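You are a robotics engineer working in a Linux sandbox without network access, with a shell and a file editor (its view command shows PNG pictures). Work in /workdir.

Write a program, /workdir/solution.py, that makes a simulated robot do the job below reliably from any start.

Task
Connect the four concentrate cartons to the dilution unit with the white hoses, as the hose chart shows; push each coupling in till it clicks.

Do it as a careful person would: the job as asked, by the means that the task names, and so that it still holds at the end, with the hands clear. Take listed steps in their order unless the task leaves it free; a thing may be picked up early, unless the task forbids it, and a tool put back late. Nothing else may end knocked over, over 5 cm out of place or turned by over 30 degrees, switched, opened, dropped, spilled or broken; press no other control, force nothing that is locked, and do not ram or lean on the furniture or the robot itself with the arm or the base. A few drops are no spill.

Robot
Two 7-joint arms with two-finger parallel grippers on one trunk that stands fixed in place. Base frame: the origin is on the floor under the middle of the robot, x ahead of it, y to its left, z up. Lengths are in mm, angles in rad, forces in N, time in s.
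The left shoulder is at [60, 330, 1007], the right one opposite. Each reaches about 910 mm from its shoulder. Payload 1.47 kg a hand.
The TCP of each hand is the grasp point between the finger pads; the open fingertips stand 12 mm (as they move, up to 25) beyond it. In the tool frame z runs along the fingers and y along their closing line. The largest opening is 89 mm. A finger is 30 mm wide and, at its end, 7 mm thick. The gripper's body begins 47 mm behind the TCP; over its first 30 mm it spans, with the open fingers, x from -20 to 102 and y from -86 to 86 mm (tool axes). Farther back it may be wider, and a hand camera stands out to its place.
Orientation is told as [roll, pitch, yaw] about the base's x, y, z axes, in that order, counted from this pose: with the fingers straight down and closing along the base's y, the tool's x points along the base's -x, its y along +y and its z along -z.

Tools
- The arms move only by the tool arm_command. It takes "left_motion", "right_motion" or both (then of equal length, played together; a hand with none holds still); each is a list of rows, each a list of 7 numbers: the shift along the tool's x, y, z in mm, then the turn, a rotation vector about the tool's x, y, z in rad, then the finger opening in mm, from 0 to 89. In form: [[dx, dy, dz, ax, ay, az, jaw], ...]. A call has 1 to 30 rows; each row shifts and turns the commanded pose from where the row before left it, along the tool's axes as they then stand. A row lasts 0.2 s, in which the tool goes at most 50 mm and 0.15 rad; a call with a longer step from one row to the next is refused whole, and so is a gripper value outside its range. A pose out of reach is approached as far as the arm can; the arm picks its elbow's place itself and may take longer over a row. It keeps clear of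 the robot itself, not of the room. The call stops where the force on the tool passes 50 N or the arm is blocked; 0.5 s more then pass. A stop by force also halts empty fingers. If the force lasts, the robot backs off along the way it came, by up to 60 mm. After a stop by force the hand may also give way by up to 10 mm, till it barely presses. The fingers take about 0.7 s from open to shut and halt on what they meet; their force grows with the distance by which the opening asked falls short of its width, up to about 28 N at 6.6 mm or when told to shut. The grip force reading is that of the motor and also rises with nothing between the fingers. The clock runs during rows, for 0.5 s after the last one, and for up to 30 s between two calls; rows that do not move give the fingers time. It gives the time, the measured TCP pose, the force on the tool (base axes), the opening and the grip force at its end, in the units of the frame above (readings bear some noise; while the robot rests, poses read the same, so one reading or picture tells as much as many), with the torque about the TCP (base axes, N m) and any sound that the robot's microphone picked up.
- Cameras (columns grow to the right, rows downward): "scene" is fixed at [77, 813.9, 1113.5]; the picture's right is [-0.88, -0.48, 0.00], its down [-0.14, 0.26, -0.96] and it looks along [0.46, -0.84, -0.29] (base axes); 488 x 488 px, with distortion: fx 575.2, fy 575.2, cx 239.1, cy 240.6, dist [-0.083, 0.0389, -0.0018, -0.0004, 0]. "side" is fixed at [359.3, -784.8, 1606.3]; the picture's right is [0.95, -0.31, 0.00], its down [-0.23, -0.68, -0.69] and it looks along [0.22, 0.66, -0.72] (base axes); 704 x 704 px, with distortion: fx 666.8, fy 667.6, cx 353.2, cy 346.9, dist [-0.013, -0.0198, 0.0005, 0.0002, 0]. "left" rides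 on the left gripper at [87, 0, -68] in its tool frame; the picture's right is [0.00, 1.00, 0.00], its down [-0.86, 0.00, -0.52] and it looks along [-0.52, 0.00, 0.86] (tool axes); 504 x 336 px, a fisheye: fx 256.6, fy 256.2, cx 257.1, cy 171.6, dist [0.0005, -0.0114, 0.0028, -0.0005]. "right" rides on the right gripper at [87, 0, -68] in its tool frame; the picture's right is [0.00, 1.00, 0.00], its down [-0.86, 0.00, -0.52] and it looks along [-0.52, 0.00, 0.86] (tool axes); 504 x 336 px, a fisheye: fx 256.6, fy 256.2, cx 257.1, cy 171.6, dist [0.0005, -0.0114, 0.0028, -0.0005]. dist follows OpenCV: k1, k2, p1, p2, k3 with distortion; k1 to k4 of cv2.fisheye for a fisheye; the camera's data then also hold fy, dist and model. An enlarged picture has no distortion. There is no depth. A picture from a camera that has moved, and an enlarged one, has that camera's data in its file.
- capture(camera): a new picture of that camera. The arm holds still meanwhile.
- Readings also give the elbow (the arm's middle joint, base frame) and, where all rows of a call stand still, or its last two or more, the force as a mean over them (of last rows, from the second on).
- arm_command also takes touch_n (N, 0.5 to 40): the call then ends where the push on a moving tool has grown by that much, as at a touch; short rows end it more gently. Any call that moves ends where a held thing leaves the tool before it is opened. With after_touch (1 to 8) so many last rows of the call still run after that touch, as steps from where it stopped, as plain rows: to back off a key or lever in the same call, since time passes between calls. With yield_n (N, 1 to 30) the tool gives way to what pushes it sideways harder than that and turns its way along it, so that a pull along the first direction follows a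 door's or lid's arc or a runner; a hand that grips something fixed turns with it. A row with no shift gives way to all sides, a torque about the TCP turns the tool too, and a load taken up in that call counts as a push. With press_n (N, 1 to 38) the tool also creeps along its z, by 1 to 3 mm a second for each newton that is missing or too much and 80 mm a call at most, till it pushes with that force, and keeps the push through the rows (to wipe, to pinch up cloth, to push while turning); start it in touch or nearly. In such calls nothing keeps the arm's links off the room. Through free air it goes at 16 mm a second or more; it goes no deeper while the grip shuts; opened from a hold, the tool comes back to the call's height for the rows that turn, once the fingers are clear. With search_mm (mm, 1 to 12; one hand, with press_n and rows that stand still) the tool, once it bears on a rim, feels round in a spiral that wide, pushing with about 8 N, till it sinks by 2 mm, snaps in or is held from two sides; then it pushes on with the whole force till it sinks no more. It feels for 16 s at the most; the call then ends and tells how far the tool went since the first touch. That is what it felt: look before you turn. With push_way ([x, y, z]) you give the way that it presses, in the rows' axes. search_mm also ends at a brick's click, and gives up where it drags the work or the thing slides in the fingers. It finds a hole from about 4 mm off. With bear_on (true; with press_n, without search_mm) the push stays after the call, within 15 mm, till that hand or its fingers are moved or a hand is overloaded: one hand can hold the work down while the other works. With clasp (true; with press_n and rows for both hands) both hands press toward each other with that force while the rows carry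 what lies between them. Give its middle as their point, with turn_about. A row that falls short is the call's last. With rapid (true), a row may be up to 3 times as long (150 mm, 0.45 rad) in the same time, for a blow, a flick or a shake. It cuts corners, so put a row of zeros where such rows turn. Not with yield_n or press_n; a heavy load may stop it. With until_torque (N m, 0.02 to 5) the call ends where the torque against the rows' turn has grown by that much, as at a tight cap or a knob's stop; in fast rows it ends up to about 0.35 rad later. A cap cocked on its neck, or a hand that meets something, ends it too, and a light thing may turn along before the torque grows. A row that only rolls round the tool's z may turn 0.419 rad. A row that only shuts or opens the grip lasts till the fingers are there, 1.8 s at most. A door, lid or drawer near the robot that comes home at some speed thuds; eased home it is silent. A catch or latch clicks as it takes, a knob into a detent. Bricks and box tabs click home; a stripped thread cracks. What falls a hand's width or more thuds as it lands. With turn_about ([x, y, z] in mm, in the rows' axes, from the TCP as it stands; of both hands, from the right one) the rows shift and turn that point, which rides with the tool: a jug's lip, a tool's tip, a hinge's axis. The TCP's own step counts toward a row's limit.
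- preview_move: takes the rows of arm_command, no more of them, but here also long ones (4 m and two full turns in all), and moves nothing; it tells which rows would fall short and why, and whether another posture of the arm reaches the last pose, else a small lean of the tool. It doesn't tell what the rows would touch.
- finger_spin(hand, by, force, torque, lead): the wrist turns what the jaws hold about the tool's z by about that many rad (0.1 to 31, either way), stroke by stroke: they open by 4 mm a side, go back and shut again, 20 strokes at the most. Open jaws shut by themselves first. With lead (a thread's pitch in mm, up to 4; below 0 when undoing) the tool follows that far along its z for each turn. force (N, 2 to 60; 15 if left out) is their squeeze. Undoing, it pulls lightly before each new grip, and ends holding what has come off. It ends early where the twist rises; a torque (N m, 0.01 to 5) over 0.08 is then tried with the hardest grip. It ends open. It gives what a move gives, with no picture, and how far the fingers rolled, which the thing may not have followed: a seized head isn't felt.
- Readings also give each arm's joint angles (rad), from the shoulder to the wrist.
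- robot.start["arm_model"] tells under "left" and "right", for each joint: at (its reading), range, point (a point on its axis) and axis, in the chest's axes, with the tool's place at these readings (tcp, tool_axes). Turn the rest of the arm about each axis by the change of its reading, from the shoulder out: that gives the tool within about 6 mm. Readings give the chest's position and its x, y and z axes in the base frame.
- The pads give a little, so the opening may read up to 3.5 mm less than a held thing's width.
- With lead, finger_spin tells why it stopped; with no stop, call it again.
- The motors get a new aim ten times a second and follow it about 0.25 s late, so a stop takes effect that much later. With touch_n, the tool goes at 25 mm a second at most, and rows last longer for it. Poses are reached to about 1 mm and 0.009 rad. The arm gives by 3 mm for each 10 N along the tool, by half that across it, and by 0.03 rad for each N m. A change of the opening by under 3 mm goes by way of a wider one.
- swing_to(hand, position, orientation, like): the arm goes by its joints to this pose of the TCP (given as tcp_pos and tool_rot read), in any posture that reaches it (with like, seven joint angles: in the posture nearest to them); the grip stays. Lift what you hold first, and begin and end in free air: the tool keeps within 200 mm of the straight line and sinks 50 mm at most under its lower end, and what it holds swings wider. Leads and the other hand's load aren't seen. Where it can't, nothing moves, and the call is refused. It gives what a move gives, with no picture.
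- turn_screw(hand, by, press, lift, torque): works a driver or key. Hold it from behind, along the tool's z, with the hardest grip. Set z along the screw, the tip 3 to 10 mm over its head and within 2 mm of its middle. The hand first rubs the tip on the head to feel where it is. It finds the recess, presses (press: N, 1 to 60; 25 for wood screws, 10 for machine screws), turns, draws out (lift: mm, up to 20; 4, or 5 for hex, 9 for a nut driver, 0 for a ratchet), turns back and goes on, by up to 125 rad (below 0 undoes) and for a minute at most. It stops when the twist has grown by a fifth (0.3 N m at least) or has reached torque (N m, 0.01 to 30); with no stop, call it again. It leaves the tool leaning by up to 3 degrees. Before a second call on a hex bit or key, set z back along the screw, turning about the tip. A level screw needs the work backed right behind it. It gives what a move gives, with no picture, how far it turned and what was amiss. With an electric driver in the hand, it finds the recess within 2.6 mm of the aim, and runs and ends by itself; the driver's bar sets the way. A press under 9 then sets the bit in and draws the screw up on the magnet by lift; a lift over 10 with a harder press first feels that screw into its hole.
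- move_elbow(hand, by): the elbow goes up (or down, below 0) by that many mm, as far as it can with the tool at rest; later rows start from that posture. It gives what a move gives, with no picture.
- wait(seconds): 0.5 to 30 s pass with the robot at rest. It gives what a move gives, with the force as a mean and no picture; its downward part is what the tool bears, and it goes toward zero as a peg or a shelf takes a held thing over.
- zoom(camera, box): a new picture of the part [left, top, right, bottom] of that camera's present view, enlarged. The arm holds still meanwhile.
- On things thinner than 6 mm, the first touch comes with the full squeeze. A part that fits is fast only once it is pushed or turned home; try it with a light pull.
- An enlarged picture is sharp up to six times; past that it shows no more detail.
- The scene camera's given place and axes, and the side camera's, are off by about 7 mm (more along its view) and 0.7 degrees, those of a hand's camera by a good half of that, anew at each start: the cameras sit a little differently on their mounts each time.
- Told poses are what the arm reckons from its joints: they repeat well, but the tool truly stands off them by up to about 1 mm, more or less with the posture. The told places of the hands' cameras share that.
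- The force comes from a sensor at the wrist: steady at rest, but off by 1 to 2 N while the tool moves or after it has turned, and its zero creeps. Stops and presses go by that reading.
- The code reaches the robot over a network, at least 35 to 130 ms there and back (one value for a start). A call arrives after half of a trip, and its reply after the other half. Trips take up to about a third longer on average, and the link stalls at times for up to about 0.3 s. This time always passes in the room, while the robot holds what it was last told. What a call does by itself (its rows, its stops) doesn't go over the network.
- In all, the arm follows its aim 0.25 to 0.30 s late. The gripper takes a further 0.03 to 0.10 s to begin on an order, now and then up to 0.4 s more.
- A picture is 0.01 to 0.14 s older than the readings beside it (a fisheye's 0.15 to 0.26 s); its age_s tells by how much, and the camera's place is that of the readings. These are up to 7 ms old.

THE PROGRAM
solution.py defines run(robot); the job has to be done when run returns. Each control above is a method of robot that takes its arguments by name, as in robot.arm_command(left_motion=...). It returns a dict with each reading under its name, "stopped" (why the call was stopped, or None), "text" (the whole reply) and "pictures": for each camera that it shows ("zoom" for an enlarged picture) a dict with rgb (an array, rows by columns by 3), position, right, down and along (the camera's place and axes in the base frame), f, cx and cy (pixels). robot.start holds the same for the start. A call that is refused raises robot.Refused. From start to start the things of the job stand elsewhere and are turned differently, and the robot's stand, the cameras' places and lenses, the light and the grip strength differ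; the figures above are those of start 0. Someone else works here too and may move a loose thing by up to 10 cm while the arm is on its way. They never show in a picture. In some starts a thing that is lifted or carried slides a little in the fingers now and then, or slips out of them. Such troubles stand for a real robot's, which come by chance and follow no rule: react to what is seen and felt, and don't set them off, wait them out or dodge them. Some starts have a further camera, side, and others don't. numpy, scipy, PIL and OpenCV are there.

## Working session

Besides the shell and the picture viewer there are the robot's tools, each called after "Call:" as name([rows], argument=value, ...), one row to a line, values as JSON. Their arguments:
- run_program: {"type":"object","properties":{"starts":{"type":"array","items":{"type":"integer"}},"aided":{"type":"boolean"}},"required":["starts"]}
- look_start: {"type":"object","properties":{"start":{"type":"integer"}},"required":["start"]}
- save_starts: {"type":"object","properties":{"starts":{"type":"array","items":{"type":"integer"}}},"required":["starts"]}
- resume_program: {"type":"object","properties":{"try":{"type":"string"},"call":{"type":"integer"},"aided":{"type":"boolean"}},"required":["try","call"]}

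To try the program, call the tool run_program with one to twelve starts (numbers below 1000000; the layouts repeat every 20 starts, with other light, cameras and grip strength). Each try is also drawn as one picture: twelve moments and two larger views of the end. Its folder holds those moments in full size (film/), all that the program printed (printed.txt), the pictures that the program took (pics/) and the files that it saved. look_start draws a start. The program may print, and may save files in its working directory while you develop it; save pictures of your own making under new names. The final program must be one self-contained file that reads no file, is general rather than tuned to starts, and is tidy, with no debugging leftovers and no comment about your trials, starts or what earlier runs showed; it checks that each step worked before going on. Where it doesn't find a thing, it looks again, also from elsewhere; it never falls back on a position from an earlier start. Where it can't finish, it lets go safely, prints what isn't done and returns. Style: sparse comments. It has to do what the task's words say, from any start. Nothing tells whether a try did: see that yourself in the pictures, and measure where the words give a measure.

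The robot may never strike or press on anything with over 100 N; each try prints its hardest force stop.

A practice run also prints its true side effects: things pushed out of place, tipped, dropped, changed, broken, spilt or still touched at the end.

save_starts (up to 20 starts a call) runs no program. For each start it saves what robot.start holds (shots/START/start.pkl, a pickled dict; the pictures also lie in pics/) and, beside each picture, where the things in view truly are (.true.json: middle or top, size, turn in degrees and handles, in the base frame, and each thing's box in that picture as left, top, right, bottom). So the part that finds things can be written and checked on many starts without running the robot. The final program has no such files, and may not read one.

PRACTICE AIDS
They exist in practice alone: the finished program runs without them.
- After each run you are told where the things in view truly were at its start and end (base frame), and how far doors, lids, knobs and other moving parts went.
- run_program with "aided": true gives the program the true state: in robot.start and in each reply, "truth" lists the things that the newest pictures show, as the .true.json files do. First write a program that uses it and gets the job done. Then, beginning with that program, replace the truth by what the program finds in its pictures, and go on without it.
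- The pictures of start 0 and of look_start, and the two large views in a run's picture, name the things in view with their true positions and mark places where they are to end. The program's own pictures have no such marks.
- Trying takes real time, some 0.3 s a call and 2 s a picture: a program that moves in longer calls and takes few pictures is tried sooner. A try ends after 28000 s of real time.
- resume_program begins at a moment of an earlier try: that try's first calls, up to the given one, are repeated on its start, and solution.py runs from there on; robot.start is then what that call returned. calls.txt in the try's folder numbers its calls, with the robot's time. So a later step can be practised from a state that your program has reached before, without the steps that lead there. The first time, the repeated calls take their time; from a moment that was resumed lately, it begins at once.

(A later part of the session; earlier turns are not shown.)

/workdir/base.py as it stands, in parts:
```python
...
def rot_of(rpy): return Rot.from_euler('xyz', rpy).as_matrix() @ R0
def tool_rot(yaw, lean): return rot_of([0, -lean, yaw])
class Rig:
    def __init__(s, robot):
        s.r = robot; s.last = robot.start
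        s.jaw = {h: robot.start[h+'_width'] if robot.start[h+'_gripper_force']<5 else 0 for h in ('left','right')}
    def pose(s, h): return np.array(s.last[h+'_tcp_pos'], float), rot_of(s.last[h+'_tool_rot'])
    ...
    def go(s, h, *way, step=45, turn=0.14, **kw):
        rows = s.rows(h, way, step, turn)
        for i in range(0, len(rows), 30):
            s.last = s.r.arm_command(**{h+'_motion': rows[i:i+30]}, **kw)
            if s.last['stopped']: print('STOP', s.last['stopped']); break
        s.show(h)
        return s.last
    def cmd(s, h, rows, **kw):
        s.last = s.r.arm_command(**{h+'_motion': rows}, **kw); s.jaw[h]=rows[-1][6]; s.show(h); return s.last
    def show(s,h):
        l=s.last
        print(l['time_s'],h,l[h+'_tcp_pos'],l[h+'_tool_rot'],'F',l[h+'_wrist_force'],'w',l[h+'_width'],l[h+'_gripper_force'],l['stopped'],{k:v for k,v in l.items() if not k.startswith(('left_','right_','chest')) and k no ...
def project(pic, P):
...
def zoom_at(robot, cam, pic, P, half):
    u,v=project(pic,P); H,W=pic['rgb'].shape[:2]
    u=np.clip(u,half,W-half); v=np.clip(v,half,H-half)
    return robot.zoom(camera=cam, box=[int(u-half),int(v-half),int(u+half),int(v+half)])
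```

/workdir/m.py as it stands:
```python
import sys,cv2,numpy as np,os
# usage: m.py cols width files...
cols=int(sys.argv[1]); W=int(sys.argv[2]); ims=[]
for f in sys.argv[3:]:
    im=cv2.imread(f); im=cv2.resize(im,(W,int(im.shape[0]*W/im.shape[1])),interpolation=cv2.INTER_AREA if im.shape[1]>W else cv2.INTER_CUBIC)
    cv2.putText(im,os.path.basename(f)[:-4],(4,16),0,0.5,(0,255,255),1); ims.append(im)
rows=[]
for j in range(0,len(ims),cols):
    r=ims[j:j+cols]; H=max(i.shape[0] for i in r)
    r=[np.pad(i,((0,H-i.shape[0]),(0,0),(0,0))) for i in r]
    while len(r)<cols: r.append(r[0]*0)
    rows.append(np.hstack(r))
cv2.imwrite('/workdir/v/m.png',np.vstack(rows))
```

```bash
cd /workdir; p=runs/002_start0/pics; python3 m.py 3 640 $p/002_left.png $p/008_right.png $p/010_right.png $p/003_zoom.png $p/011_zoom.png $p/012_zoom.png; cat $p/011_zoom.json $p/010_right.json
```

```text
{"position": [477.8, -199.3, 868.1], "right": [0.0042, 1.0, -0.0034], "down": [0.6597, -0.0003, 0.7516], "along": [0.7516, -0.0054, -0.6597], "f": 517.6, "cx": 266.4, "cy": 81.5, "age_s": 0.206}{"position": [478.1, -199.3, 868.2], "right": [0.0043, 1.0, -0.0033], "down": [0.6597, -0.0004, 0.7516], "along": [0.7516, -0.0054, -0.6597], "f": 256.6, "cx": 257.1, "cy": 171.6, "fy": 256.2, "dist": [0.0005, -0.0114, 0.0028, -0.0005], "model": "fisheye", "age_s": 0.199}
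```

View /workdir/v/m.png

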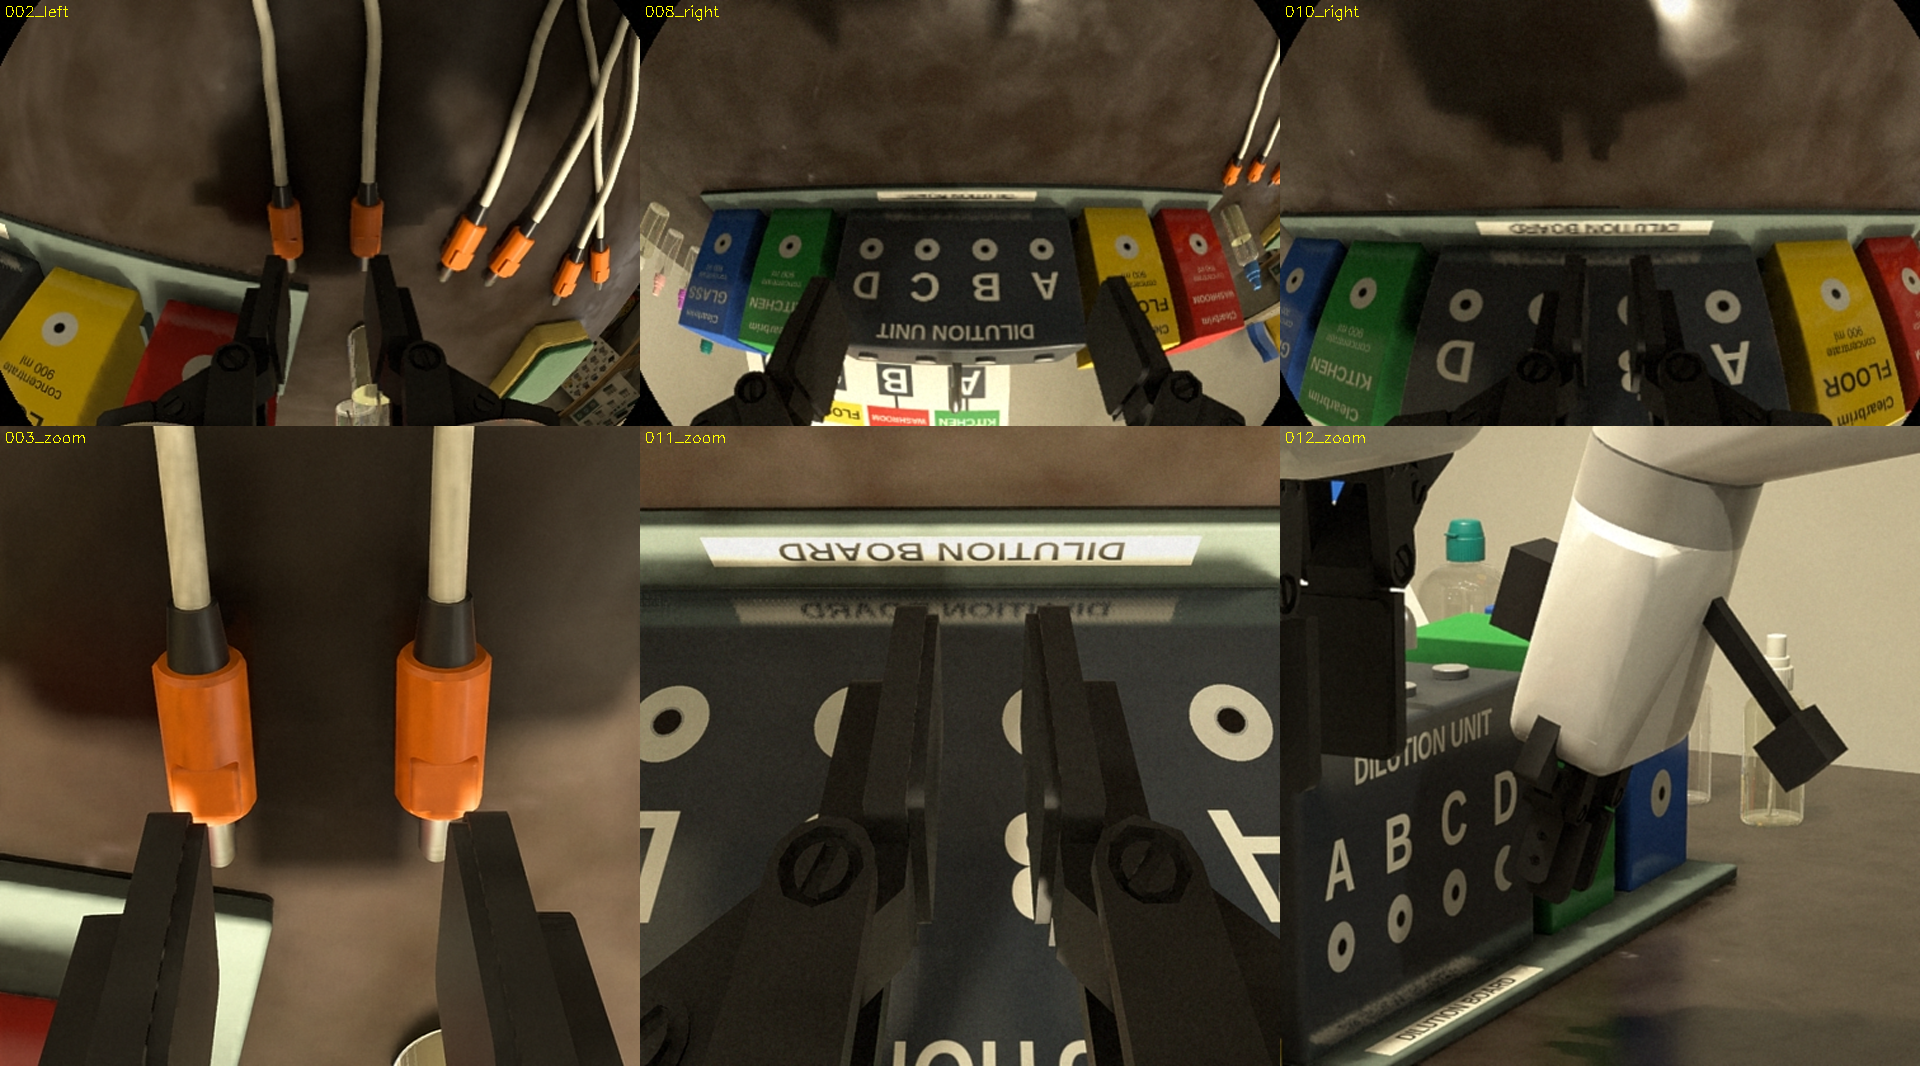

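```bash
cd /workdir; cat > util.py <<'E'
import json,numpy as np,cv2
from base import *
def load(f):
    d=json.load(open(f[:-4]+'.json')); d={k:(np.array(v) if isinstance(v,list) else v) for k,v in d.items()}
    d['rgb']=cv2.imread(f)[:,:,::-1].copy(); return d
def rays(pic,uv):
    uv=np.asarray(uv,float); a=(uv[...,0]-pic['cx'])/pic['f']; b=(uv[...,1]-pic['cy'])/pic.get('fy',pic['f']); c=np.ones_like(a)
    if pic.get('model')=='fisheye':
        td=np.hypot(a,b)+1e-9; t=td.copy(); k=pic['dist']
        for _ in range(6): t=td/(1+k[0]*t**2+k[1]*t**4+k[2]*t**6+k[3]*t**8)
        a,b,c=a*np.sin(t)/td,b*np.sin(t)/td,np.cos(t)
    d=a[...,None]*pic['right']+b[...,None]*pic['down']+c[...,None]*pic['along']
    return d/np.linalg.norm(d,axis=-1,keepdims=True)
def hit(pic,uv,ax,val):
    d=rays(pic,uv); return pic['position']+d*((val-pic['position'][ax])/d[...,ax])[...,None]
def warp(pic,P):
    uv=project(pic,P).astype(np.float32); return cv2.remap(pic['rgb'],uv[...,0],uv[...,1],cv2.INTER_CUBIC)
def save(im,n='m'): cv2.imwrite(f'/workdir/v/{n}.png',im[:,:,::-1] if im.ndim==3 else im)
np.set_printoptions(precision=2,suppress=True,linewidth=200)
E
cat > t.py <<'E'
from util import *
p='runs/002_start0/pics/'
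z=load(p+'003_zoom.png'); k=504/640
for n,uv in dict(rel0=(446,600),relL=(420,603),relR=(472,603),b0L=(397,660),b0R=(491,660),b1L=(396,797),b1R=(482,797),tipL=(420,855),tipR=(445,855),hL=(432,500),hR=(472,500)).items():
    print(n,hit(z,np.array([uv[0],uv[1]-426])*k,2,737.5))
a=load(p+'008_right.png')
Y,Z=np.meshgrid(np.arange(120,-540,-.4),np.arange(900,720,-.4))
w=warp(a,np.stack([Y*0+655,Y,Z],-1))
for uv in [(723,243),(790,245),(871,248),(927,248),(985,248),(1041,248),(1127,246),(1199,244)]:
    print(hit(a,np.array(uv)*k,0,655))
z=load(p+'011_zoom.png')
for uv in [(1231,720),(1189,720),(1273,720),(1217,720),(1245,720),(666,720)]: print(hit(z,np.array([uv[0]-640,uv[1]-426])*k,0,655))
z=load(p+'012_zoom.png'); R=rot_of([-0.002, -0.307, -0.003]); T=np.array([581.3, -200.2, 829.7])
X,Z=np.meshgrid(np.arange(-100,130,.25),np.arange(-200,40,.25))
w2=warp(z,T+np.stack([X,X*0,Z],-1)@R.T)
for x in range(-100,130,20): cv2.line(w2,((x+100)*4,0),((x+100)*4,999),(0,255,0) if x else (255,0,0),1)
for x in range(-200,40,20): cv2.line(w2,(0,(x+200)*4),(999,(x+200)*4),(0,255,0) if x else (255,0,0),1)
s=pickle.load(open('shots/5/start.pkl','rb')); T=np.array(s['left_tcp_pos']); R=rot_of(s['left_tool_rot'])
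w3=warp(s['pictures']['scene'],T+np.stack([X,X*0,Z],-1)@R.T)
for x in range(-100,130,20): cv2.line(w3,((x+100)*4,0),((x+100)*4,999),(0,255,0) if x else (255,0,0),1)
for x in range(-200,40,20): cv2.line(w3,(0,(x+200)*4),(999,(x+200)*4),(0,255,0) if x else (255,0,0),1)
save(cv2.resize(np.hstack([w2,w3]),None,fx=.7,fy=.7,interpolation=cv2.INTER_AREA))
E
python3 t.py
```

```text
rel0 [555.63 112.92 737.5 ]
relL [556.91 109.21 737.5 ]
relR [555.31 116.89 737.5 ]
b0L [567.13 108.19 737.5 ]
b0R [564.13 122.56 737.5 ]
b1L [593.02 114.48 737.5 ]
b1R [590.02 128.86 737.5 ]
tipL [604.6  121.76 737.5 ]
tipR [603.69 126.11 737.5 ]
hL [540.97 106.78 737.5 ]
hR [539.81 112.34 737.5 ]
[655.   631.61 810.14]
[ 655.   2231.52  912.39]
[  655.   -1599.83   661.34]
[ 655.   -217.6   748.67]
[655.   -81.69 755.78]
[655.   451.01 780.48]
[ 655.   -460.94  739.53]
[ 655.   -358.38  744.51]
[ 655.   -128.19  784.95]
[ 655.   -140.16  784.97]
[ 655.   -116.22  784.93]
[ 655.   -132.18  784.96]
[ 655.   -124.2   784.95]
[ 655.   -289.82  785.18]
```

View /workdir/v/m.png

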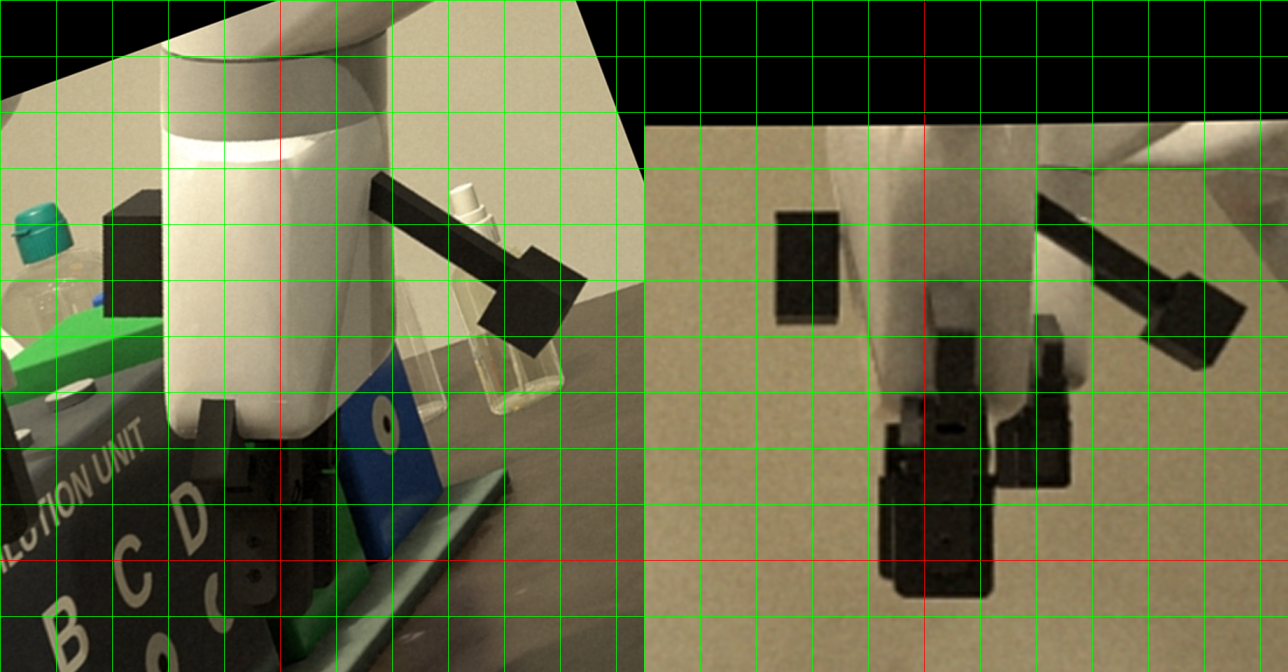

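```bash
cd /workdir; cat > e1.py <<'E'
def run(robot):
    g=Rig(robot); sc=robot.start['pictures']['scene']; sd=robot.start['pictures']['side']
    g.go('right',([300,-450,1100],tool_rot(0,0),89))
    for lean,jaw in((0,15),(0,28),(0.2,28),(0.2,15)):
        R=tool_rot(0,lean)
        g.go('left',([520,0,850],R,jaw),([520,0,765],R,jaw))
        r=g.go('left',([520,0,745],R,jaw),step=1,touch_n=3)
    print(r['text'][:300])
    yaw=np.radians(13); R=tool_rot(yaw,0.2); u=np.array([np.cos(yaw),np.sin(yaw),0])
    c=np.array([589,81,737.5]); p=c-u*10; p[2]=r['left_tcp_pos'][2]+2.5
    up=np.array([0,0,1.])
    g.go('left',([520,0,800],R,28),(p+40*up,R,28))
    g.go('left',(p,R,28),step=15)
    g.cmd('left',[[0]*7])
    robot.zoom(camera='left',box=[172,150,342,320])
    zoom_at(robot,'scene',sc,c,40)
    g.go('left',(p+50*up,R),step=20)
    robot.zoom(camera='left',box=[172,150,342,320])
    zoom_at(robot,'scene',sc,c+[-80,0,50],110)
    g.go('left',(p+150*up,R),step=20)
    zoom_at(robot,'scene',sc,c+[-80,0,100],130)
    g.go('left',(p+300*up,R),step=20)
    zoom_at(robot,'scene',sc,c+[-80,0,150],180)
    robot.zoom(camera='left',box=[172,150,342,320])
    g.go('left',(p+50*up,R),step=20)
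    zoom_at(robot,'scene',sc,c+[-80,0,50],130)
    g.go('left',([560,-130,802],tool_rot(0,0.2)),step=20)
    zoom_at(robot,'side',sd,[500,-100,760],170)
    robot.zoom(camera='left',box=[172,150,342,320])
E
cat base.py e1.py > solution.py
```

```text
(no output)
```

Call:
run_program(starts=[0])

```text
start 0: the program ran to its end; ended at 40 s after 27 calls; force stops 0; side effects: mixer hose b is still touched; picture: runs/003_start0/film.png
truly, at the start (base frame, mm): white suction hose middle [380.0, 335.0, 733.0]; orange hose coupling middle [498.0, 365.0, 737.0], turned -85.0 degrees; orange hose coupling middle [501.0, 326.0, 737.0], turned -85.0 degrees; white suction hose middle [476.0, 239.0, 737.0]; orange hose coupling middle [575.0, 300.0, 739.0], turned 130.0 degrees; orange hose coupling middle [591.0, 272.0, 738.0], turned 102.0 degrees; white suction hose middle [461.0, 202.0, 735.0]; orange hose coupling middle [580.0, 208.0, 738.0], turned -97.0 degrees; orange hose coupling middle [580.0, 174.0, 737.0], turned -93.0 degrees; white suction hose middle [468.0, 73.0, 734.0]; orange hose coupling middle [580.0, 119.0, 737.0], turned -77.0 degrees; orange hose coupling middle [589.0, 81.0, 737.0], turned -77.0 degrees; blue spray button middle [670.0, 150.0, 837.0], slid to -0.0 (shut 0.0, open 5.0); blue spray head middle [670.0, 150.0, 805.0], turned 0.0 degrees
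truly, at the end (base frame, mm): white suction hose middle [380.0, 335.0, 733.0]; orange hose coupling middle [498.0, 365.0, 737.0], turned -85.0 degrees; orange hose coupling middle [501.0, 326.0, 737.0], turned -85.0 degrees; white suction hose middle [476.0, 239.0, 737.0]; orange hose coupling middle [575.0, 300.0, 739.0], turned 129.0 degrees; orange hose coupling middle [590.0, 275.0, 738.0], turned 103.0 degrees; white suction hose middle [462.0, 203.0, 735.0]; orange hose coupling middle [580.0, 208.0, 738.0], turned -97.0 degrees; orange hose coupling middle [582.0, 181.0, 738.0], turned -92.0 degrees; white suction hose middle [444.0, -84.0, 745.0]; orange hose coupling middle [530.0, 31.0, 738.0], turned -47.0 degrees; orange hose coupling middle [569.0, -130.0, 778.0], turned -90.0 degrees; dilution unit middle [700.0, -210.0, 834.0], turned -90.0 degrees; yellow concentrate carton middle [700.0, -44.0, 813.0], turned -90.0 degrees; dilution board middle [693.0, -210.0, 769.0], turned -90.0 degrees; red concentrate carton middle [700.0, 52.0, 813.0], turned -90.0 degrees
truly, parts that move: blue spray button slides from 0 (shut) to 5 (open) mm: -0 at the start, -0 to -0 on the way, -0 at the end
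orce on the tool changed by as much as was asked; the commanded pose now lies on the row's line, as far along as the tool got"}
20.2 left [520.5, 0.1, 765.6] [0.0, -0.197, -0.007] F [0.1, -0.1, 0.2] w 14.9 0.0 None {"left joints allow a turn about the tool's z of": [1.222, -6.283]}
STOP stopped in row 9 (left hand): the force on the tool changed by as much as was asked; the commanded pose now lies on the row's line, as far along as the tool got
22.6 left [520.5, -0.3, 757.9] [0.0, -0.197, -0.007] F [0.1, 0.1, 0.3] w 14.9 0.0 stopped in row 9 (left hand): the force on the tool changed by as much as was asked; the commanded pose now lies on the row's line, as far along as the tool got {"left joints allow a turn about the tool's z of": [1.222, -6.283], 'stopped in row 9 (left hand)': "the force on the tool changed by as much as was asked; the commanded pose now lies on the row's line, as far along as the tool got"}
time_s: 22.6
left_tcp_pos: [520.5, -0.3, 757.9]
left_tool_rot: [0.0, -0.197, -0.007]
left_wrist_force: [0.1, 0.1, 0.3]
left_torque: [-0.01, 0.03, 0.0]
left_width: 14.9
left_gripper_force: 0.0
left_joint angles: [1.295, 0.686, -0.661, 1.974, 0.557, 0.511, -2.845]
left_elbow: [150.2, 129.1, 1207.0]
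ri
24.3 left [578.3, 78.1, 801.2] [-0.004, -0.204, 0.23] F [0.0, -0.4, -0.4] w 27.6 0.0 None {"left joints allow a turn about the tool's z of": [1.222, -6.109]}
25.6 left [579.3, 80.5, 760.5] [0.004, -0.203, 0.229] F [0.0, -0.1, -0.4] w 27.6 0.0 None {"left joints allow a turn about the tool's z of": [1.222, -6.109]}
26.9 left [579.0, 80.1, 760.3] [0.004, -0.203, 0.229] F [0.0, -0.1, -0.2] w 15.2 28.1 None {"left joints allow a turn about the tool's z of": [1.222, -6.109]}
28.4 left [578.8, 79.0, 809.6] [0.0, -0.195, 0.227] F [0.0, -0.1, -0.6] w 15.2 27.8 None {"left joints allow a turn about the tool's z of": [1.222, -6.109]}
30.6 left [579.5, 78.9, 911.3] [-0.002, -0.206, 0.228] F [-0.2, -0.1, -0.8] w 15.2 27.6 None {"left joints allow a turn about the tool's z of": [0.524, -6.109]}
33.0 left [580.0, 78.8, 1060.1] [0.004, -0.197, 0.227] F [0.0, 0.0, -0.8] w 14.9 28.6 None {"left joints allow a turn about the tool's z of": [0.524, -6.109]}
36.5 left [579.4, 77.7, 811.4] [-0.005, -0.201, 0.229] F [-0.1, -0.4, -0.7] w 14.9 28.1 None {"left joints allow a turn about the tool's z of": [1.222, -6.109]}
39.5 left [559.0, -129.4, 800.7] [0.003, -0.199, -0.003] F [0.2, 0.1, 0.0] w 14.9 27.9 None {"left joints allow a turn about the tool's z of": [1.047, -5.934]}
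```

```bash
cd /workdir; p=runs/003_start0/pics; grep -v STOP runs/003_start0/printed.txt | cut -c1-90 | head -9; python3 m.py 5 390 $p/*zoom.png; sed -i "s/if not k.startswith(('left_','right_','chest'))/if not k.startswith(('left','right','chest','stopped'))/; s/,l\['stopped'\],{k/,{k/" base.py
```

```text
2.8 right [299.6, -449.8, 1100.4] [0.002, 0.0, 0.0] F [0.2, 0.3, 0.2] w 88.7 0.0 None {"ri
5.8 left [519.5, 0.4, 764.8] [0.003, 0.003, 0.0] F [0.1, -0.3, 0.0] w 14.9 0.0 None {"left
9.1 left [520.2, 0.5, 755.3] [-0.003, -0.002, 0.0] F [-0.2, 0.2, 0.5] w 14.9 0.1 stopped i
10.7 left [521.1, -0.4, 766.4] [0.0, -0.002, 0.0] F [0.4, -0.1, 0.4] w 27.6 0.1 None {"lef
13.9 left [518.5, -0.5, 755.1] [0.0, 0.0, 0.002] F [-0.1, 0.0, 0.2] w 27.6 0.0 stopped in 
15.7 left [520.6, 0.4, 765.3] [0.0, -0.199, 0.004] F [-0.3, 0.4, -0.1] w 27.6 0.1 None {"l
18.4 left [520.2, 0.1, 757.7] [0.0, -0.197, 0.002] F [0.1, 0.0, 0.5] w 27.6 0.0 stopped in
20.2 left [520.5, 0.1, 765.6] [0.0, -0.197, -0.007] F [0.1, -0.1, 0.2] w 14.9 0.0 None {"l
22.6 left [520.5, -0.3, 757.9] [0.0, -0.197, -0.007] F [0.1, 0.1, 0.3] w 14.9 0.0 stopped 
```

View /workdir/v/m.png

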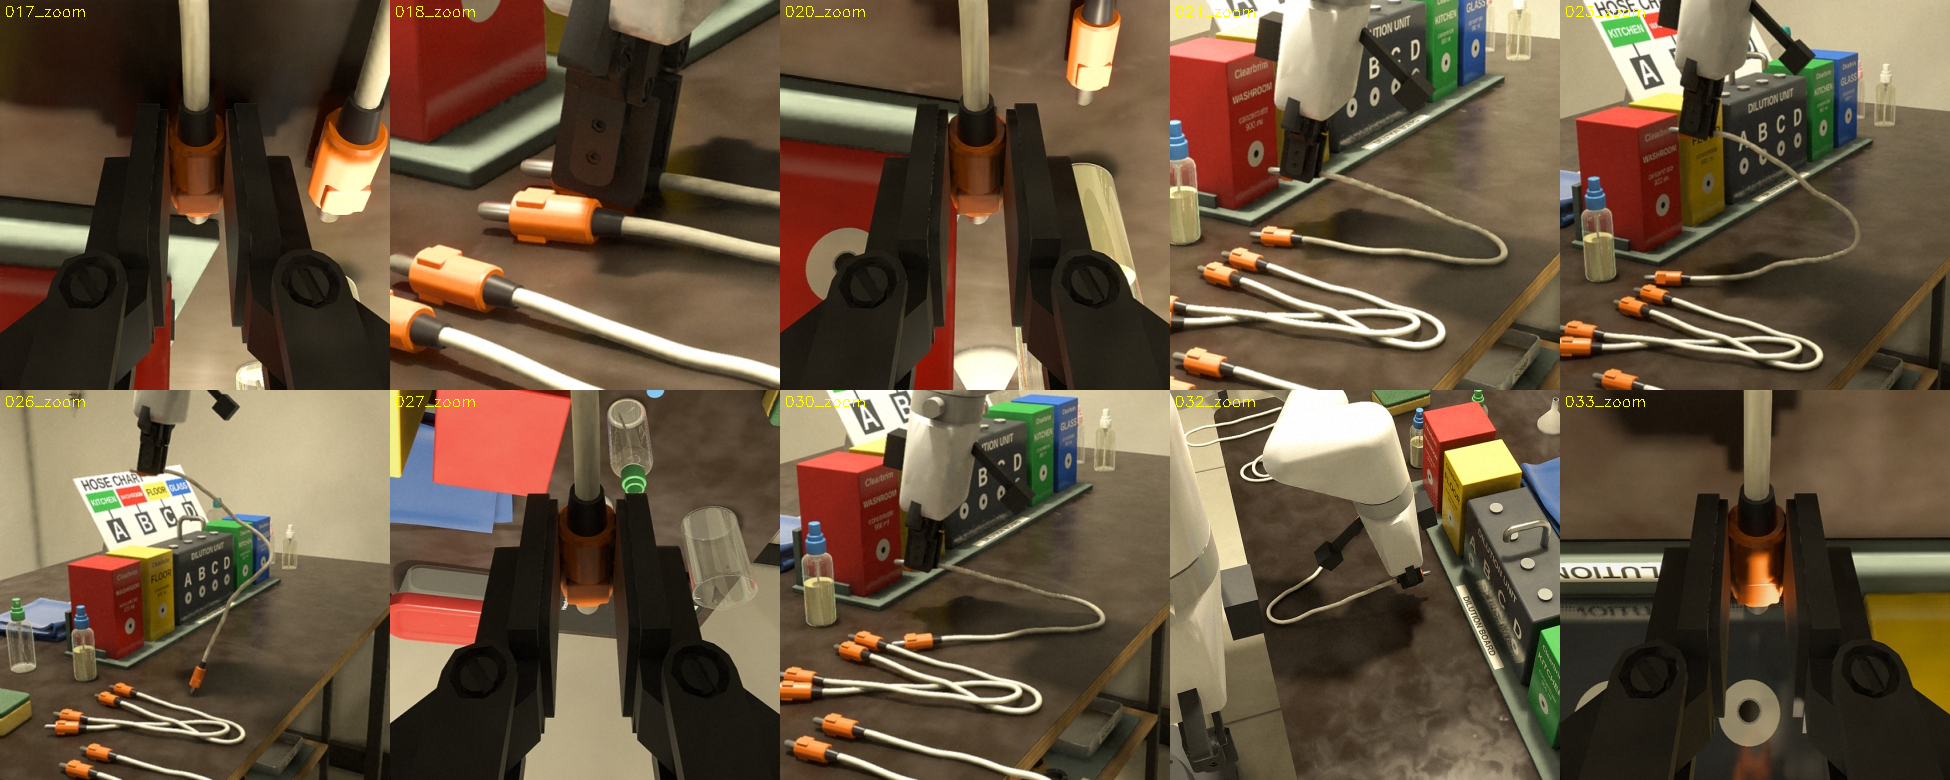

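```bash
cd /workdir; cat > e1.py <<'E'
def run(robot):
    g=Rig(robot); g.last=robot.wait(seconds=0.5) ; g.jaw['left']=0
    sc=robot.capture(camera='scene')['pictures']['scene']
    R=tool_rot(0,0.2)
    g.go('left',([612,-128.4,807.7],R),step=15)
    robot.zoom(camera='left',box=[207,170,307,270])
    for i in range(25):
        r=g.cmd('left',[[*(R.T@[1.0 if i>2 else 2,0,0]),0,0,0,0]]+[[0]*7]*2)
        if r['left_wrist_force'][0]<-30: break
        if i in (4,): robot.zoom(camera='left',box=[207,170,307,270]);zoom_at(robot,'scene',sc,[640,-129,785],30)
    robot.zoom(camera='left',box=[207,170,307,270]);zoom_at(robot,'scene',sc,[640,-129,785],30)
    for i in range(8):
        r=g.cmd('left',[[*(R.T@[-1.0,0,0]),0,0,0,0]]+[[0]*7]*2)
        if r['left_wrist_force'][0]>2: break
    robot.zoom(camera='left',box=[207,170,307,270])
    g.cmd('left',[[0]*6+[28]])
    p=g.pose('left')[0]
    g.go('left',(p+[-10,0,50],R))
    robot.capture(camera='left');zoom_at(robot,'scene',sc,[640,-129,785],30)
    zoom_at(robot,'scene',sc,[560,-100,785],110)
E
sed -i "s/s.r = robot; s.last = robot.start/s.r = robot; s.last = robot.start if 'left_width' in robot.start else robot.wait(seconds=0.5)/; s/robot.start\[h+/s.last[h+/g" base.py
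cat base.py e1.py > solution.py
```

```text
(no output)
```

Call:
resume_program(try="003_start0", call=27)

```text
start 0: the program ran to its end; ended at 88 s after 46 calls; force stops 0; side effects: none; picture: runs/004_start0/film.png
truly, at the start (base frame, mm): white suction hose middle [380.0, 335.0, 733.0]; orange hose coupling middle [498.0, 365.0, 737.0], turned -85.0 degrees; orange hose coupling middle [501.0, 326.0, 737.0], turned -85.0 degrees; white suction hose middle [476.0, 239.0, 737.0]; orange hose coupling middle [575.0, 300.0, 739.0], turned 130.0 degrees; orange hose coupling middle [591.0, 272.0, 738.0], turned 102.0 degrees; white suction hose middle [461.0, 202.0, 735.0]; orange hose coupling middle [580.0, 208.0, 738.0], turned -97.0 degrees; orange hose coupling middle [580.0, 174.0, 737.0], turned -93.0 degrees; white suction hose middle [468.0, 73.0, 734.0]; orange hose coupling middle [580.0, 119.0, 737.0], turned -77.0 degrees; orange hose coupling middle [589.0, 81.0, 737.0], turned -77.0 degrees; blue spray button middle [670.0, 150.0, 837.0], slid to -0.0 (shut 0.0, open 5.0); blue spray head middle [670.0, 150.0, 805.0], turned 0.0 degrees
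truly, at the end (base frame, mm): white suction hose middle [380.0, 335.0, 733.0]; orange hose coupling middle [498.0, 365.0, 737.0], turned -85.0 degrees; orange hose coupling middle [501.0, 326.0, 737.0], turned -85.0 degrees; white suction hose middle [476.0, 239.0, 737.0]; orange hose coupling middle [575.0, 300.0, 739.0], turned 129.0 degrees; orange hose coupling middle [590.0, 275.0, 738.0], turned 103.0 degrees; white suction hose middle [462.0, 203.0, 735.0]; orange hose coupling middle [580.0, 208.0, 738.0], turned -97.0 degrees; orange hose coupling middle [582.0, 181.0, 738.0], turned -92.0 degrees; white suction hose middle [516.0, -124.0, 749.0]; orange hose coupling middle [606.0, -35.0, 738.0], turned -58.0 degrees; orange hose coupling middle [644.0, -132.0, 786.0], turned -91.0 degrees; dilution unit middle [701.0, -210.0, 834.0], turned -90.0 degrees; yellow concentrate carton middle [701.0, -44.0, 813.0], turned -90.0 degrees; dilution board middle [694.0, -210.0, 769.0], turned -90.0 degrees; red concentrate carton middle [701.0, 52.0, 813.0], turned -90.0 degrees
truly, parts that move: blue spray button slides from 0 (shut) to 5 (open) mm: -0 at the start, -0 to -0 on the way, -0 at the end
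619.5, -129.8, 807.4] [-0.002, -0.192, -0.002] F [-7.6, 1.5, 0.3] w 14.9 27.9 {}
54.6 left [619.6, -130.0, 807.3] [-0.002, -0.19, -0.002] F [-8.9, 1.3, 0.7] w 14.9 27.5 {}
55.9 left [620.0, -130.5, 807.1] [-0.002, -0.189, -0.003] F [-9.9, 0.9, 0.7] w 14.9 27.6 {}
57.2 left [620.2, -131.2, 806.9] [0.0, -0.185, -0.002] F [-13.3, 2.4, 1.4] w 14.9 28.0 {}
58.5 left [624.9, -131.8, 808.6] [-0.007, -0.196, -0.007] F [-2.8, -2.8, -0.8] w 14.9 28.4 {}
59.8 left [625.8, -131.8, 808.4] [-0.007, -0.197, -0.005] F [-3.0, -2.4, -0.1] w 14.9 28.7 {}
61.0 left [626.6, -132.0, 808.5] [-0.007, -0.196, -0.007] F [-4.7, -2.2, 0.5] w 14.9 28.2 {}
62.4 left [627.0, -132.0, 808.5] [-0.007, -0.196, -0.007] F [-5.6, -1.6, 0.6] w 14.9 28.2 {}
63.6 left [627.4, -131.9, 808.5] [-0.007, -0.194, -0.007] F [-7.3, -1.2, 1.0] w 14.9 28.0 {}
64.9 left [628.0, -131.7, 808.4] [-0.003, -0.192, -0.006] F [-8.7, 0.2, 1.5] w 14.9 27.9 {}
66.2 left [628.3, -131.8, 808.4] [-0.003, -0.192, -0.006] F [-9.4, 0.5, 1.7] w 14.9 27.7 {}
67.5 left [628.8, -132.0, 808.5] [-0.003, -0.19, -0.006] F [-10.7, 0.6, 2.0] w 14.9 27.6 {}
68.7 left [629.3, -132.0, 808.4] [-0.005, -0.188, -0.005] F [-12.0, 0.5, 2.1] w 14.9 28.5 {}
70.0 left [631.8, -132.0, 808.1] [-0.005, -0.19, -0.005] F [-9.0, -0.5, 1.4] w 14.9 28.0 {'heard': 'snap'}
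71.3 left [633.1, -132.0, 808.2] [-0.005, -0.192, -0.005] F [-8.8, -0.4, 1.6] w 14.9 27.9 {}
72.6 left [633.6, -132.0, 808.2] [-0.003, -0.191, -0.005] F [-10.8, 0.5, 2.1] w 14.9 27.4 {}
73.8 left [633.6, -132.0, 808.2] [-0.004, -0.189, -0.005] F [-11.9, 1.1, 2.5] w 14.9 27.9 {}
75.1 left [633.6, -132.1, 808.0] [-0.004, -0.187, -0.005] F [-13.2, 1.2, 2.8] w 14.9 27.6 {}
76.7 left [633.6, -132.1, 808.0] [-0.003, -0.188, -0.005] F [-11.6, 1.1, 2.5] w 14.9 27.8 {}
78.0 left [633.6, -132.0, 807.9] [-0.005, -0.19, -0.007] F [-7.7, -1.3, 1.0] w 14.9 27.8 {}
79.3 left [633.6, -132.0, 807.8] [-0.005, -0.192, -0.007] F [-6.1, -1.5, 0.9] w 14.9 28.3 {}
80.6 left [633.6, -132.0, 807.8] [-0.005, -0.194, -0.005] F [-4.5, -1.9, 0.4] w 14.9 27.7 {}
81.9 left [633.6, -131.9, 807.8] [-0.009, -0.196, -0.007] F [-2.8, -3.3, -0.4] w 14.9 28.0 {}
83.2 left [633.5, -131.9, 807.8] [-0.009, -0.197, -0.007] F [-1.3, -3.3, -1.0] w 14.9 28.4 {}
84.5 left [633.4, -131.7, 807.8] [-0.01, -0.201, -0.007] F [2.5, -5.2, -2.0] w 14.9 27.5 {}
86.1 left [633.5, -131.8, 807.9] [-0.01, -0.201, -0.007] F [0.0, 0.0, -0.1] w 27.6 0.0 {}
87.2 left [623.5, -128.9, 858.1] [0.008, -0.204, 0.004] F [0.3, -0.1, -0.3] w 27.6 0.1 {}
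```

```bash
cd /workdir; p=runs/004_start0/pics; cat runs/004_start0/printed.txt | cut -c1-90 | head -11; ls $p | grep png | tail -12; python3 m.py 5 390 $(ls $p/*.png | tail -9)
```

```text
42.7 left [612.2, -129.0, 807.5] [-0.002, -0.201, -0.002] F [0.0, 0.2, -0.4] w 14.9 28.3 {
44.1 left [614.5, -128.5, 808.1] [-0.003, -0.201, 0.0] F [0.1, -0.1, -0.3] w 14.9 27.6 {}
45.4 left [615.8, -128.8, 807.9] [-0.003, -0.201, 0.0] F [0.0, -0.1, -0.4] w 14.9 28.2 {}
46.7 left [617.9, -128.8, 808.0] [-0.003, -0.201, -0.002] F [0.2, 0.0, -0.2] w 14.9 27.8 {
48.0 left [619.0, -128.2, 807.9] [-0.003, -0.201, 0.0] F [-0.1, -0.1, -0.2] w 14.9 28.3 {}
49.2 left [619.5, -128.8, 807.8] [-0.002, -0.199, -0.002] F [-2.4, 0.4, 0.3] w 14.9 28.1 {
50.8 left [619.6, -129.0, 807.8] [-0.001, -0.196, 0.0] F [-4.7, 1.2, -0.1] w 14.9 27.7 {}
52.1 left [619.4, -129.5, 807.5] [-0.001, -0.194, -0.002] F [-6.5, 1.5, 0.8] w 14.9 28.0 {
53.4 left [619.5, -129.8, 807.4] [-0.002, -0.192, -0.002] F [-7.6, 1.5, 0.3] w 14.9 27.9 {
54.6 left [619.6, -130.0, 807.3] [-0.002, -0.19, -0.002] F [-8.9, 1.3, 0.7] w 14.9 27.5 {}
55.9 left [620.0, -130.5, 807.1] [-0.002, -0.189, -0.003] F [-9.9, 0.9, 0.7] w 14.9 27.6 {
034_zoom.png
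036_scene.png
038_zoom.png
045_zoom.png
046_zoom.png
072_zoom.png
073_zoom.png
083_zoom.png
086_left.png
087_zoom.png
088_zoom.png
```

View /workdir/v/m.png

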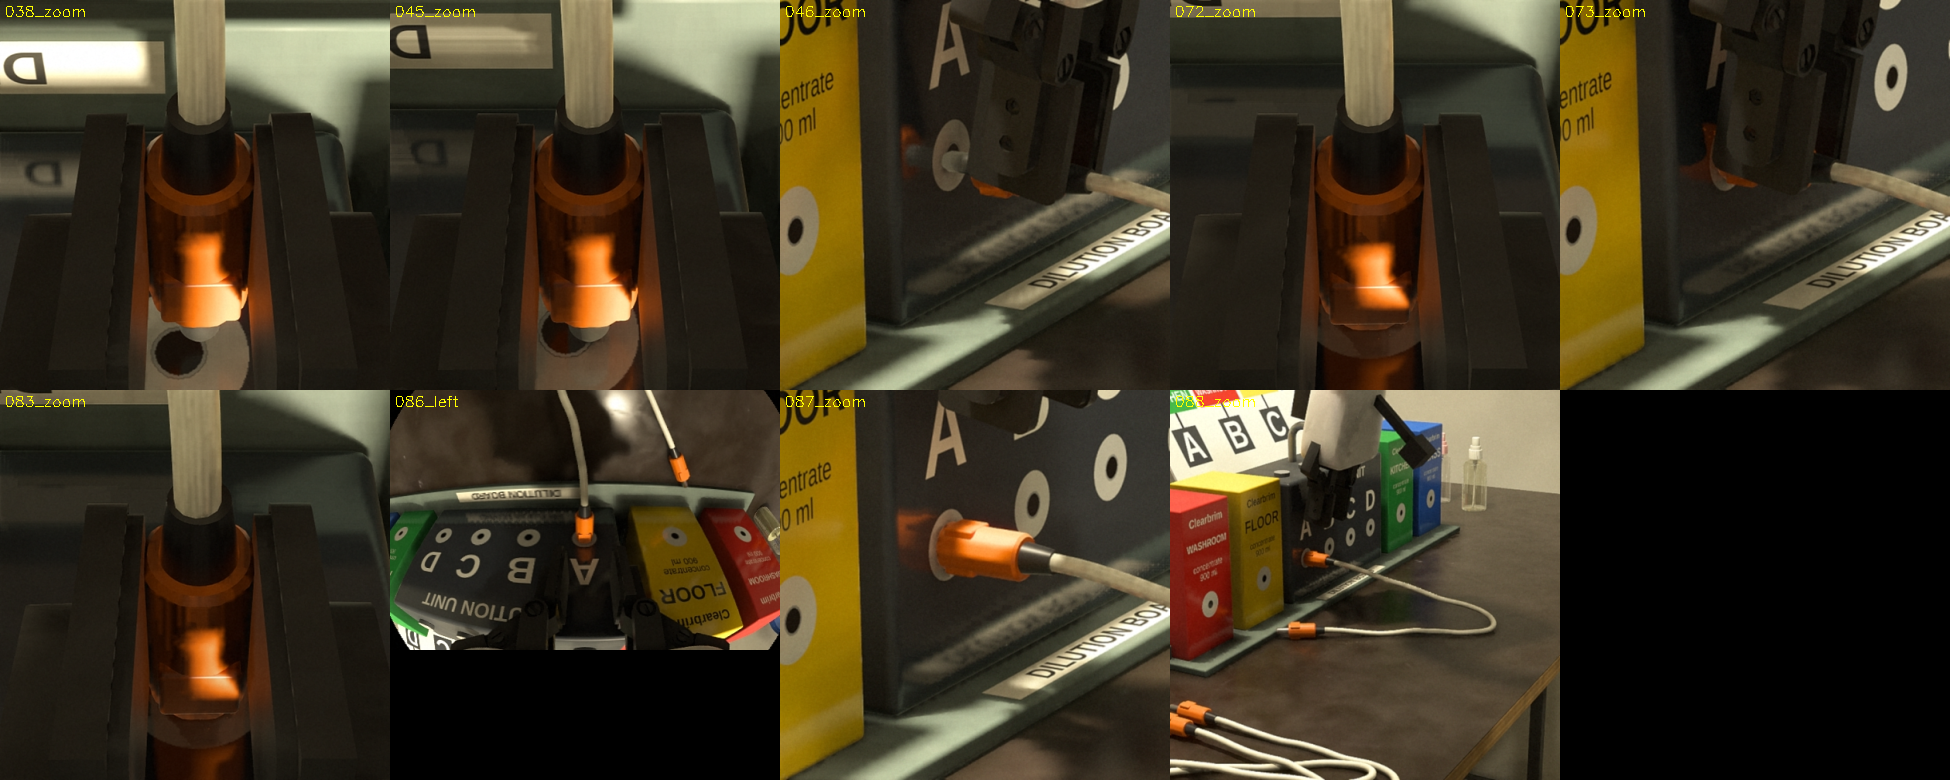

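```bash
cd /workdir; cat > e1.py <<'E'
def tr(r):
    print('   ',[(t['name'][:6],t['centre'],t.get('yaw'),t.get('tilt')) for t in r['truth'] if t['centre'][1]<100 and 'white' not in t['name']])
def run(robot):
    g=Rig(robot); up=np.array([0,0,1.])
    sc=robot.capture(camera='scene')['pictures']['scene']
    yaw=np.radians(32); R=tool_rot(yaw,0.2); u=np.array([np.cos(yaw),np.sin(yaw),0])
    c=np.array([606,-35,737.5]); p=c-u*11; p[2]=759.5
    g.go('left',([600,-130,880],None,28),(p+90*up,R,28),(p+15*up,R,28))
    g.go('left',(p,R,28),step=5,touch_n=4)
    zoom_at(robot,'scene',sc,c+[0,0,50],60)
    g.cmd('left',[[0]*7])
    R=tool_rot(0,0.2)
    g.go('left',(p+[-15,0,20],None),([590,52,807],R),([612,56.5,807],R),step=15)
    zoom_at(robot,'scene',sc,[560,-40,785],110)
    robot.zoom(camera='left',box=[207,170,307,270])
    g.go('left',([630,56.5,807],R),step=2,touch_n=3)
    r=g.cmd('left',[[0]*7]*3,press_n=17,search_mm=6,push_way=list(R.T@[1.,0,0])); tr(r)
    r=g.cmd('left',[[0]*7]*2)
    r=g.cmd('left',[[*(R.T@[-1.5,0,0]),0,0,0,0]]*8,touch_n=3); tr(r)
    for f in (16,20,25,30):
        r=g.cmd('left',[[*(R.T@[1.5,0,0]),0,0,0,0]]*20,touch_n=f); tr(r)
    robot.zoom(camera='left',box=[207,170,307,270])
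    for f in (3,5,8,12):
        r=g.cmd('left',[[*(R.T@[-1.5,0,0]),0,0,0,0]]*12,touch_n=f); tr(r)
    zoom_at(robot,'scene',sc,[560,-40,785],110)
E
cat base.py e1.py > solution.py; tail -1 runs/004_start0/calls.txt
```

```text
73 87.6 s zoom
```

Call:
resume_program(try="004_start0", call=73, aided=true)

```text
start 0: the program ran to its end; ended at 126 s after 22 calls; force stops 0; side effects: mixer hose a is still touched; picture: runs/005_start0/film.png
truly, at the start (base frame, mm): white suction hose middle [380.0, 335.0, 733.0]; orange hose coupling middle [498.0, 365.0, 737.0], turned -85.0 degrees; orange hose coupling middle [501.0, 326.0, 737.0], turned -85.0 degrees; white suction hose middle [476.0, 239.0, 737.0]; orange hose coupling middle [575.0, 300.0, 739.0], turned 130.0 degrees; orange hose coupling middle [591.0, 272.0, 738.0], turned 102.0 degrees; white suction hose middle [461.0, 202.0, 735.0]; orange hose coupling middle [580.0, 208.0, 738.0], turned -97.0 degrees; orange hose coupling middle [580.0, 174.0, 737.0], turned -93.0 degrees; white suction hose middle [468.0, 73.0, 734.0]; orange hose coupling middle [580.0, 119.0, 737.0], turned -77.0 degrees; orange hose coupling middle [589.0, 81.0, 737.0], turned -77.0 degrees; blue spray button middle [670.0, 150.0, 837.0], slid to -0.0 (shut 0.0, open 5.0); blue spray head middle [670.0, 150.0, 805.0], turned 0.0 degrees
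truly, at the end (base frame, mm): white suction hose middle [380.0, 335.0, 733.0]; orange hose coupling middle [498.0, 365.0, 737.0], turned -85.0 degrees; orange hose coupling middle [501.0, 326.0, 737.0], turned -85.0 degrees; white suction hose middle [476.0, 239.0, 737.0]; orange hose coupling middle [575.0, 300.0, 739.0], turned 129.0 degrees; orange hose coupling middle [590.0, 275.0, 738.0], turned 103.0 degrees; white suction hose middle [462.0, 203.0, 735.0]; orange hose coupling middle [580.0, 208.0, 738.0], turned -97.0 degrees; orange hose coupling middle [582.0, 181.0, 738.0], turned -92.0 degrees; white suction hose middle [527.0, -46.0, 761.0]; orange hose coupling middle [625.0, 52.0, 785.0], turned -90.0 degrees; orange hose coupling middle [644.0, -132.0, 786.0], turned -91.0 degrees; red concentrate carton middle [683.0, 52.0, 813.0], turned -90.0 degrees; blue spray head middle [670.0, 150.0, 805.0], turned 0.0 degrees; blue spray button middle [670.0, 150.0, 837.0], slid to -0.0 (shut 0.0, open 5.0); blue-topped spray bottle middle [670.0, 150.0, 776.0], turned 0.0 degrees
truly, parts that move: blue spray button slides from 0 (shut) to 5 (open) mm: -0 at the start, -0 to -0 on the way, -0 at the end
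-0.1, -0.4] w 14.9 27.6 {}
107.3 left [634.0, 51.2, 807.7] [0.014, -0.161, 0.002] F [-1.7, 0.0, -0.1] w 14.9 28.2 {'the left tool went since the first touch': [14.4, -4.6, 0.7], 'heard': 'snap'}
    [('orange', [644.0, 51.0, 786.0], -89.0, 89), ('orange', [644.0, -132.0, 786.0], -91.0, 90), ('red co', [702.0, 52.0, 813.0], -90.0, 0)]
108.4 left [634.0, 51.2, 807.7] [0.014, -0.161, 0.002] F [-0.5, -0.2, -0.5] w 14.9 28.6 {}
109.7 left [633.9, 51.2, 807.7] [0.014, -0.161, 0.002] F [-0.1, 0.1, 0.0] w 14.9 28.2 {}
    [('orange', [644.0, 51.0, 786.0], -89.0, 89), ('orange', [644.0, -132.0, 786.0], -91.0, 90), ('red co', [702.0, 52.0, 813.0], -90.0, 0)]
111.6 left [634.4, 51.1, 807.4] [0.017, -0.148, 0.002] F [0.4, 0.3, -1.1] w 14.9 28.0 {}
    [('orange', [644.0, 51.0, 786.0], -89.0, 90), ('orange', [644.0, -132.0, 786.0], -91.0, 90), ('red co', [702.0, 52.0, 813.0], -90.0, 0)]
113.5 left [634.3, 51.0, 806.9] [0.016, -0.155, 0.004] F [-0.5, 0.5, -0.9] w 14.9 26.9 {}
    [('orange', [644.0, 51.0, 786.0], -90.0, 91), ('orange', [644.0, -132.0, 786.0], -91.0, 90), ('red co', [702.0, 52.0, 813.0], -90.0, 0)]
115.7 left [634.6, 51.0, 806.7] [0.017, -0.15, 0.005] F [-0.7, 0.5, -0.7] w 14.9 28.3 {}
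    [('orange', [644.0, 51.0, 786.0], -90.0, 91), ('orange', [644.0, -132.0, 786.0], -91.0, 90), ('red co', [702.0, 52.0, 813.0], -90.0, 0)]
118.2 left [635.7, 51.1, 806.1] [0.017, -0.141, 0.005] F [-1.6, 0.4, -0.7] w 14.9 28.1 {}
    [('orange', [644.0, 51.0, 785.0], -90.0, 92), ('orange', [644.0, -132.0, 786.0], -91.0, 90), ('red co', [702.0, 52.0, 813.0], -90.0, 0)]
119.5 left [635.3, 51.3, 805.8] [0.012, -0.155, 0.007] F [0.4, -0.3, -2.4] w 14.9 27.9 {}
    [('orange', [644.0, 51.0, 785.0], -90.0, 92), ('orange', [644.0, -132.0, 786.0], -91.0, 90), ('red co', [702.0, 52.0, 813.0], -90.0, 0)]
120.7 left [634.4, 51.6, 806.1] [0.014, -0.152, 0.009] F [-2.2, 1.3, -1.6] w 14.9 28.0 {}
    [('orange', [643.0, 52.0, 785.0], -90.0, 92), ('orange', [644.0, -132.0, 786.0], -91.0, 90), ('red co', [701.0, 52.0, 813.0], -91.0, 0)]
122.1 left [632.0, 51.6, 805.9] [0.014, -0.15, 0.009] F [-5.1, 2.2, -0.3] w 14.9 28.0 {}
    [('orange', [641.0, 52.0, 785.0], -90.0, 92), ('orange', [644.0, -132.0, 786.0], -91.0, 90), ('red co', [699.0, 52.0, 813.0], -90.0, 0)]
125.3 left [616.2, 51.4, 806.1] [0.01, -0.159, 0.002] F [2.8, 0.0, -5.7] w 14.9 27.9 {}
    [('orange', [625.0, 52.0, 785.0], -90.0, 92), ('orange', [644.0, -132.0, 786.0], -91.0, 90), ('red co', [683.0, 52.0, 813.0], -90.0, 0)]
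```

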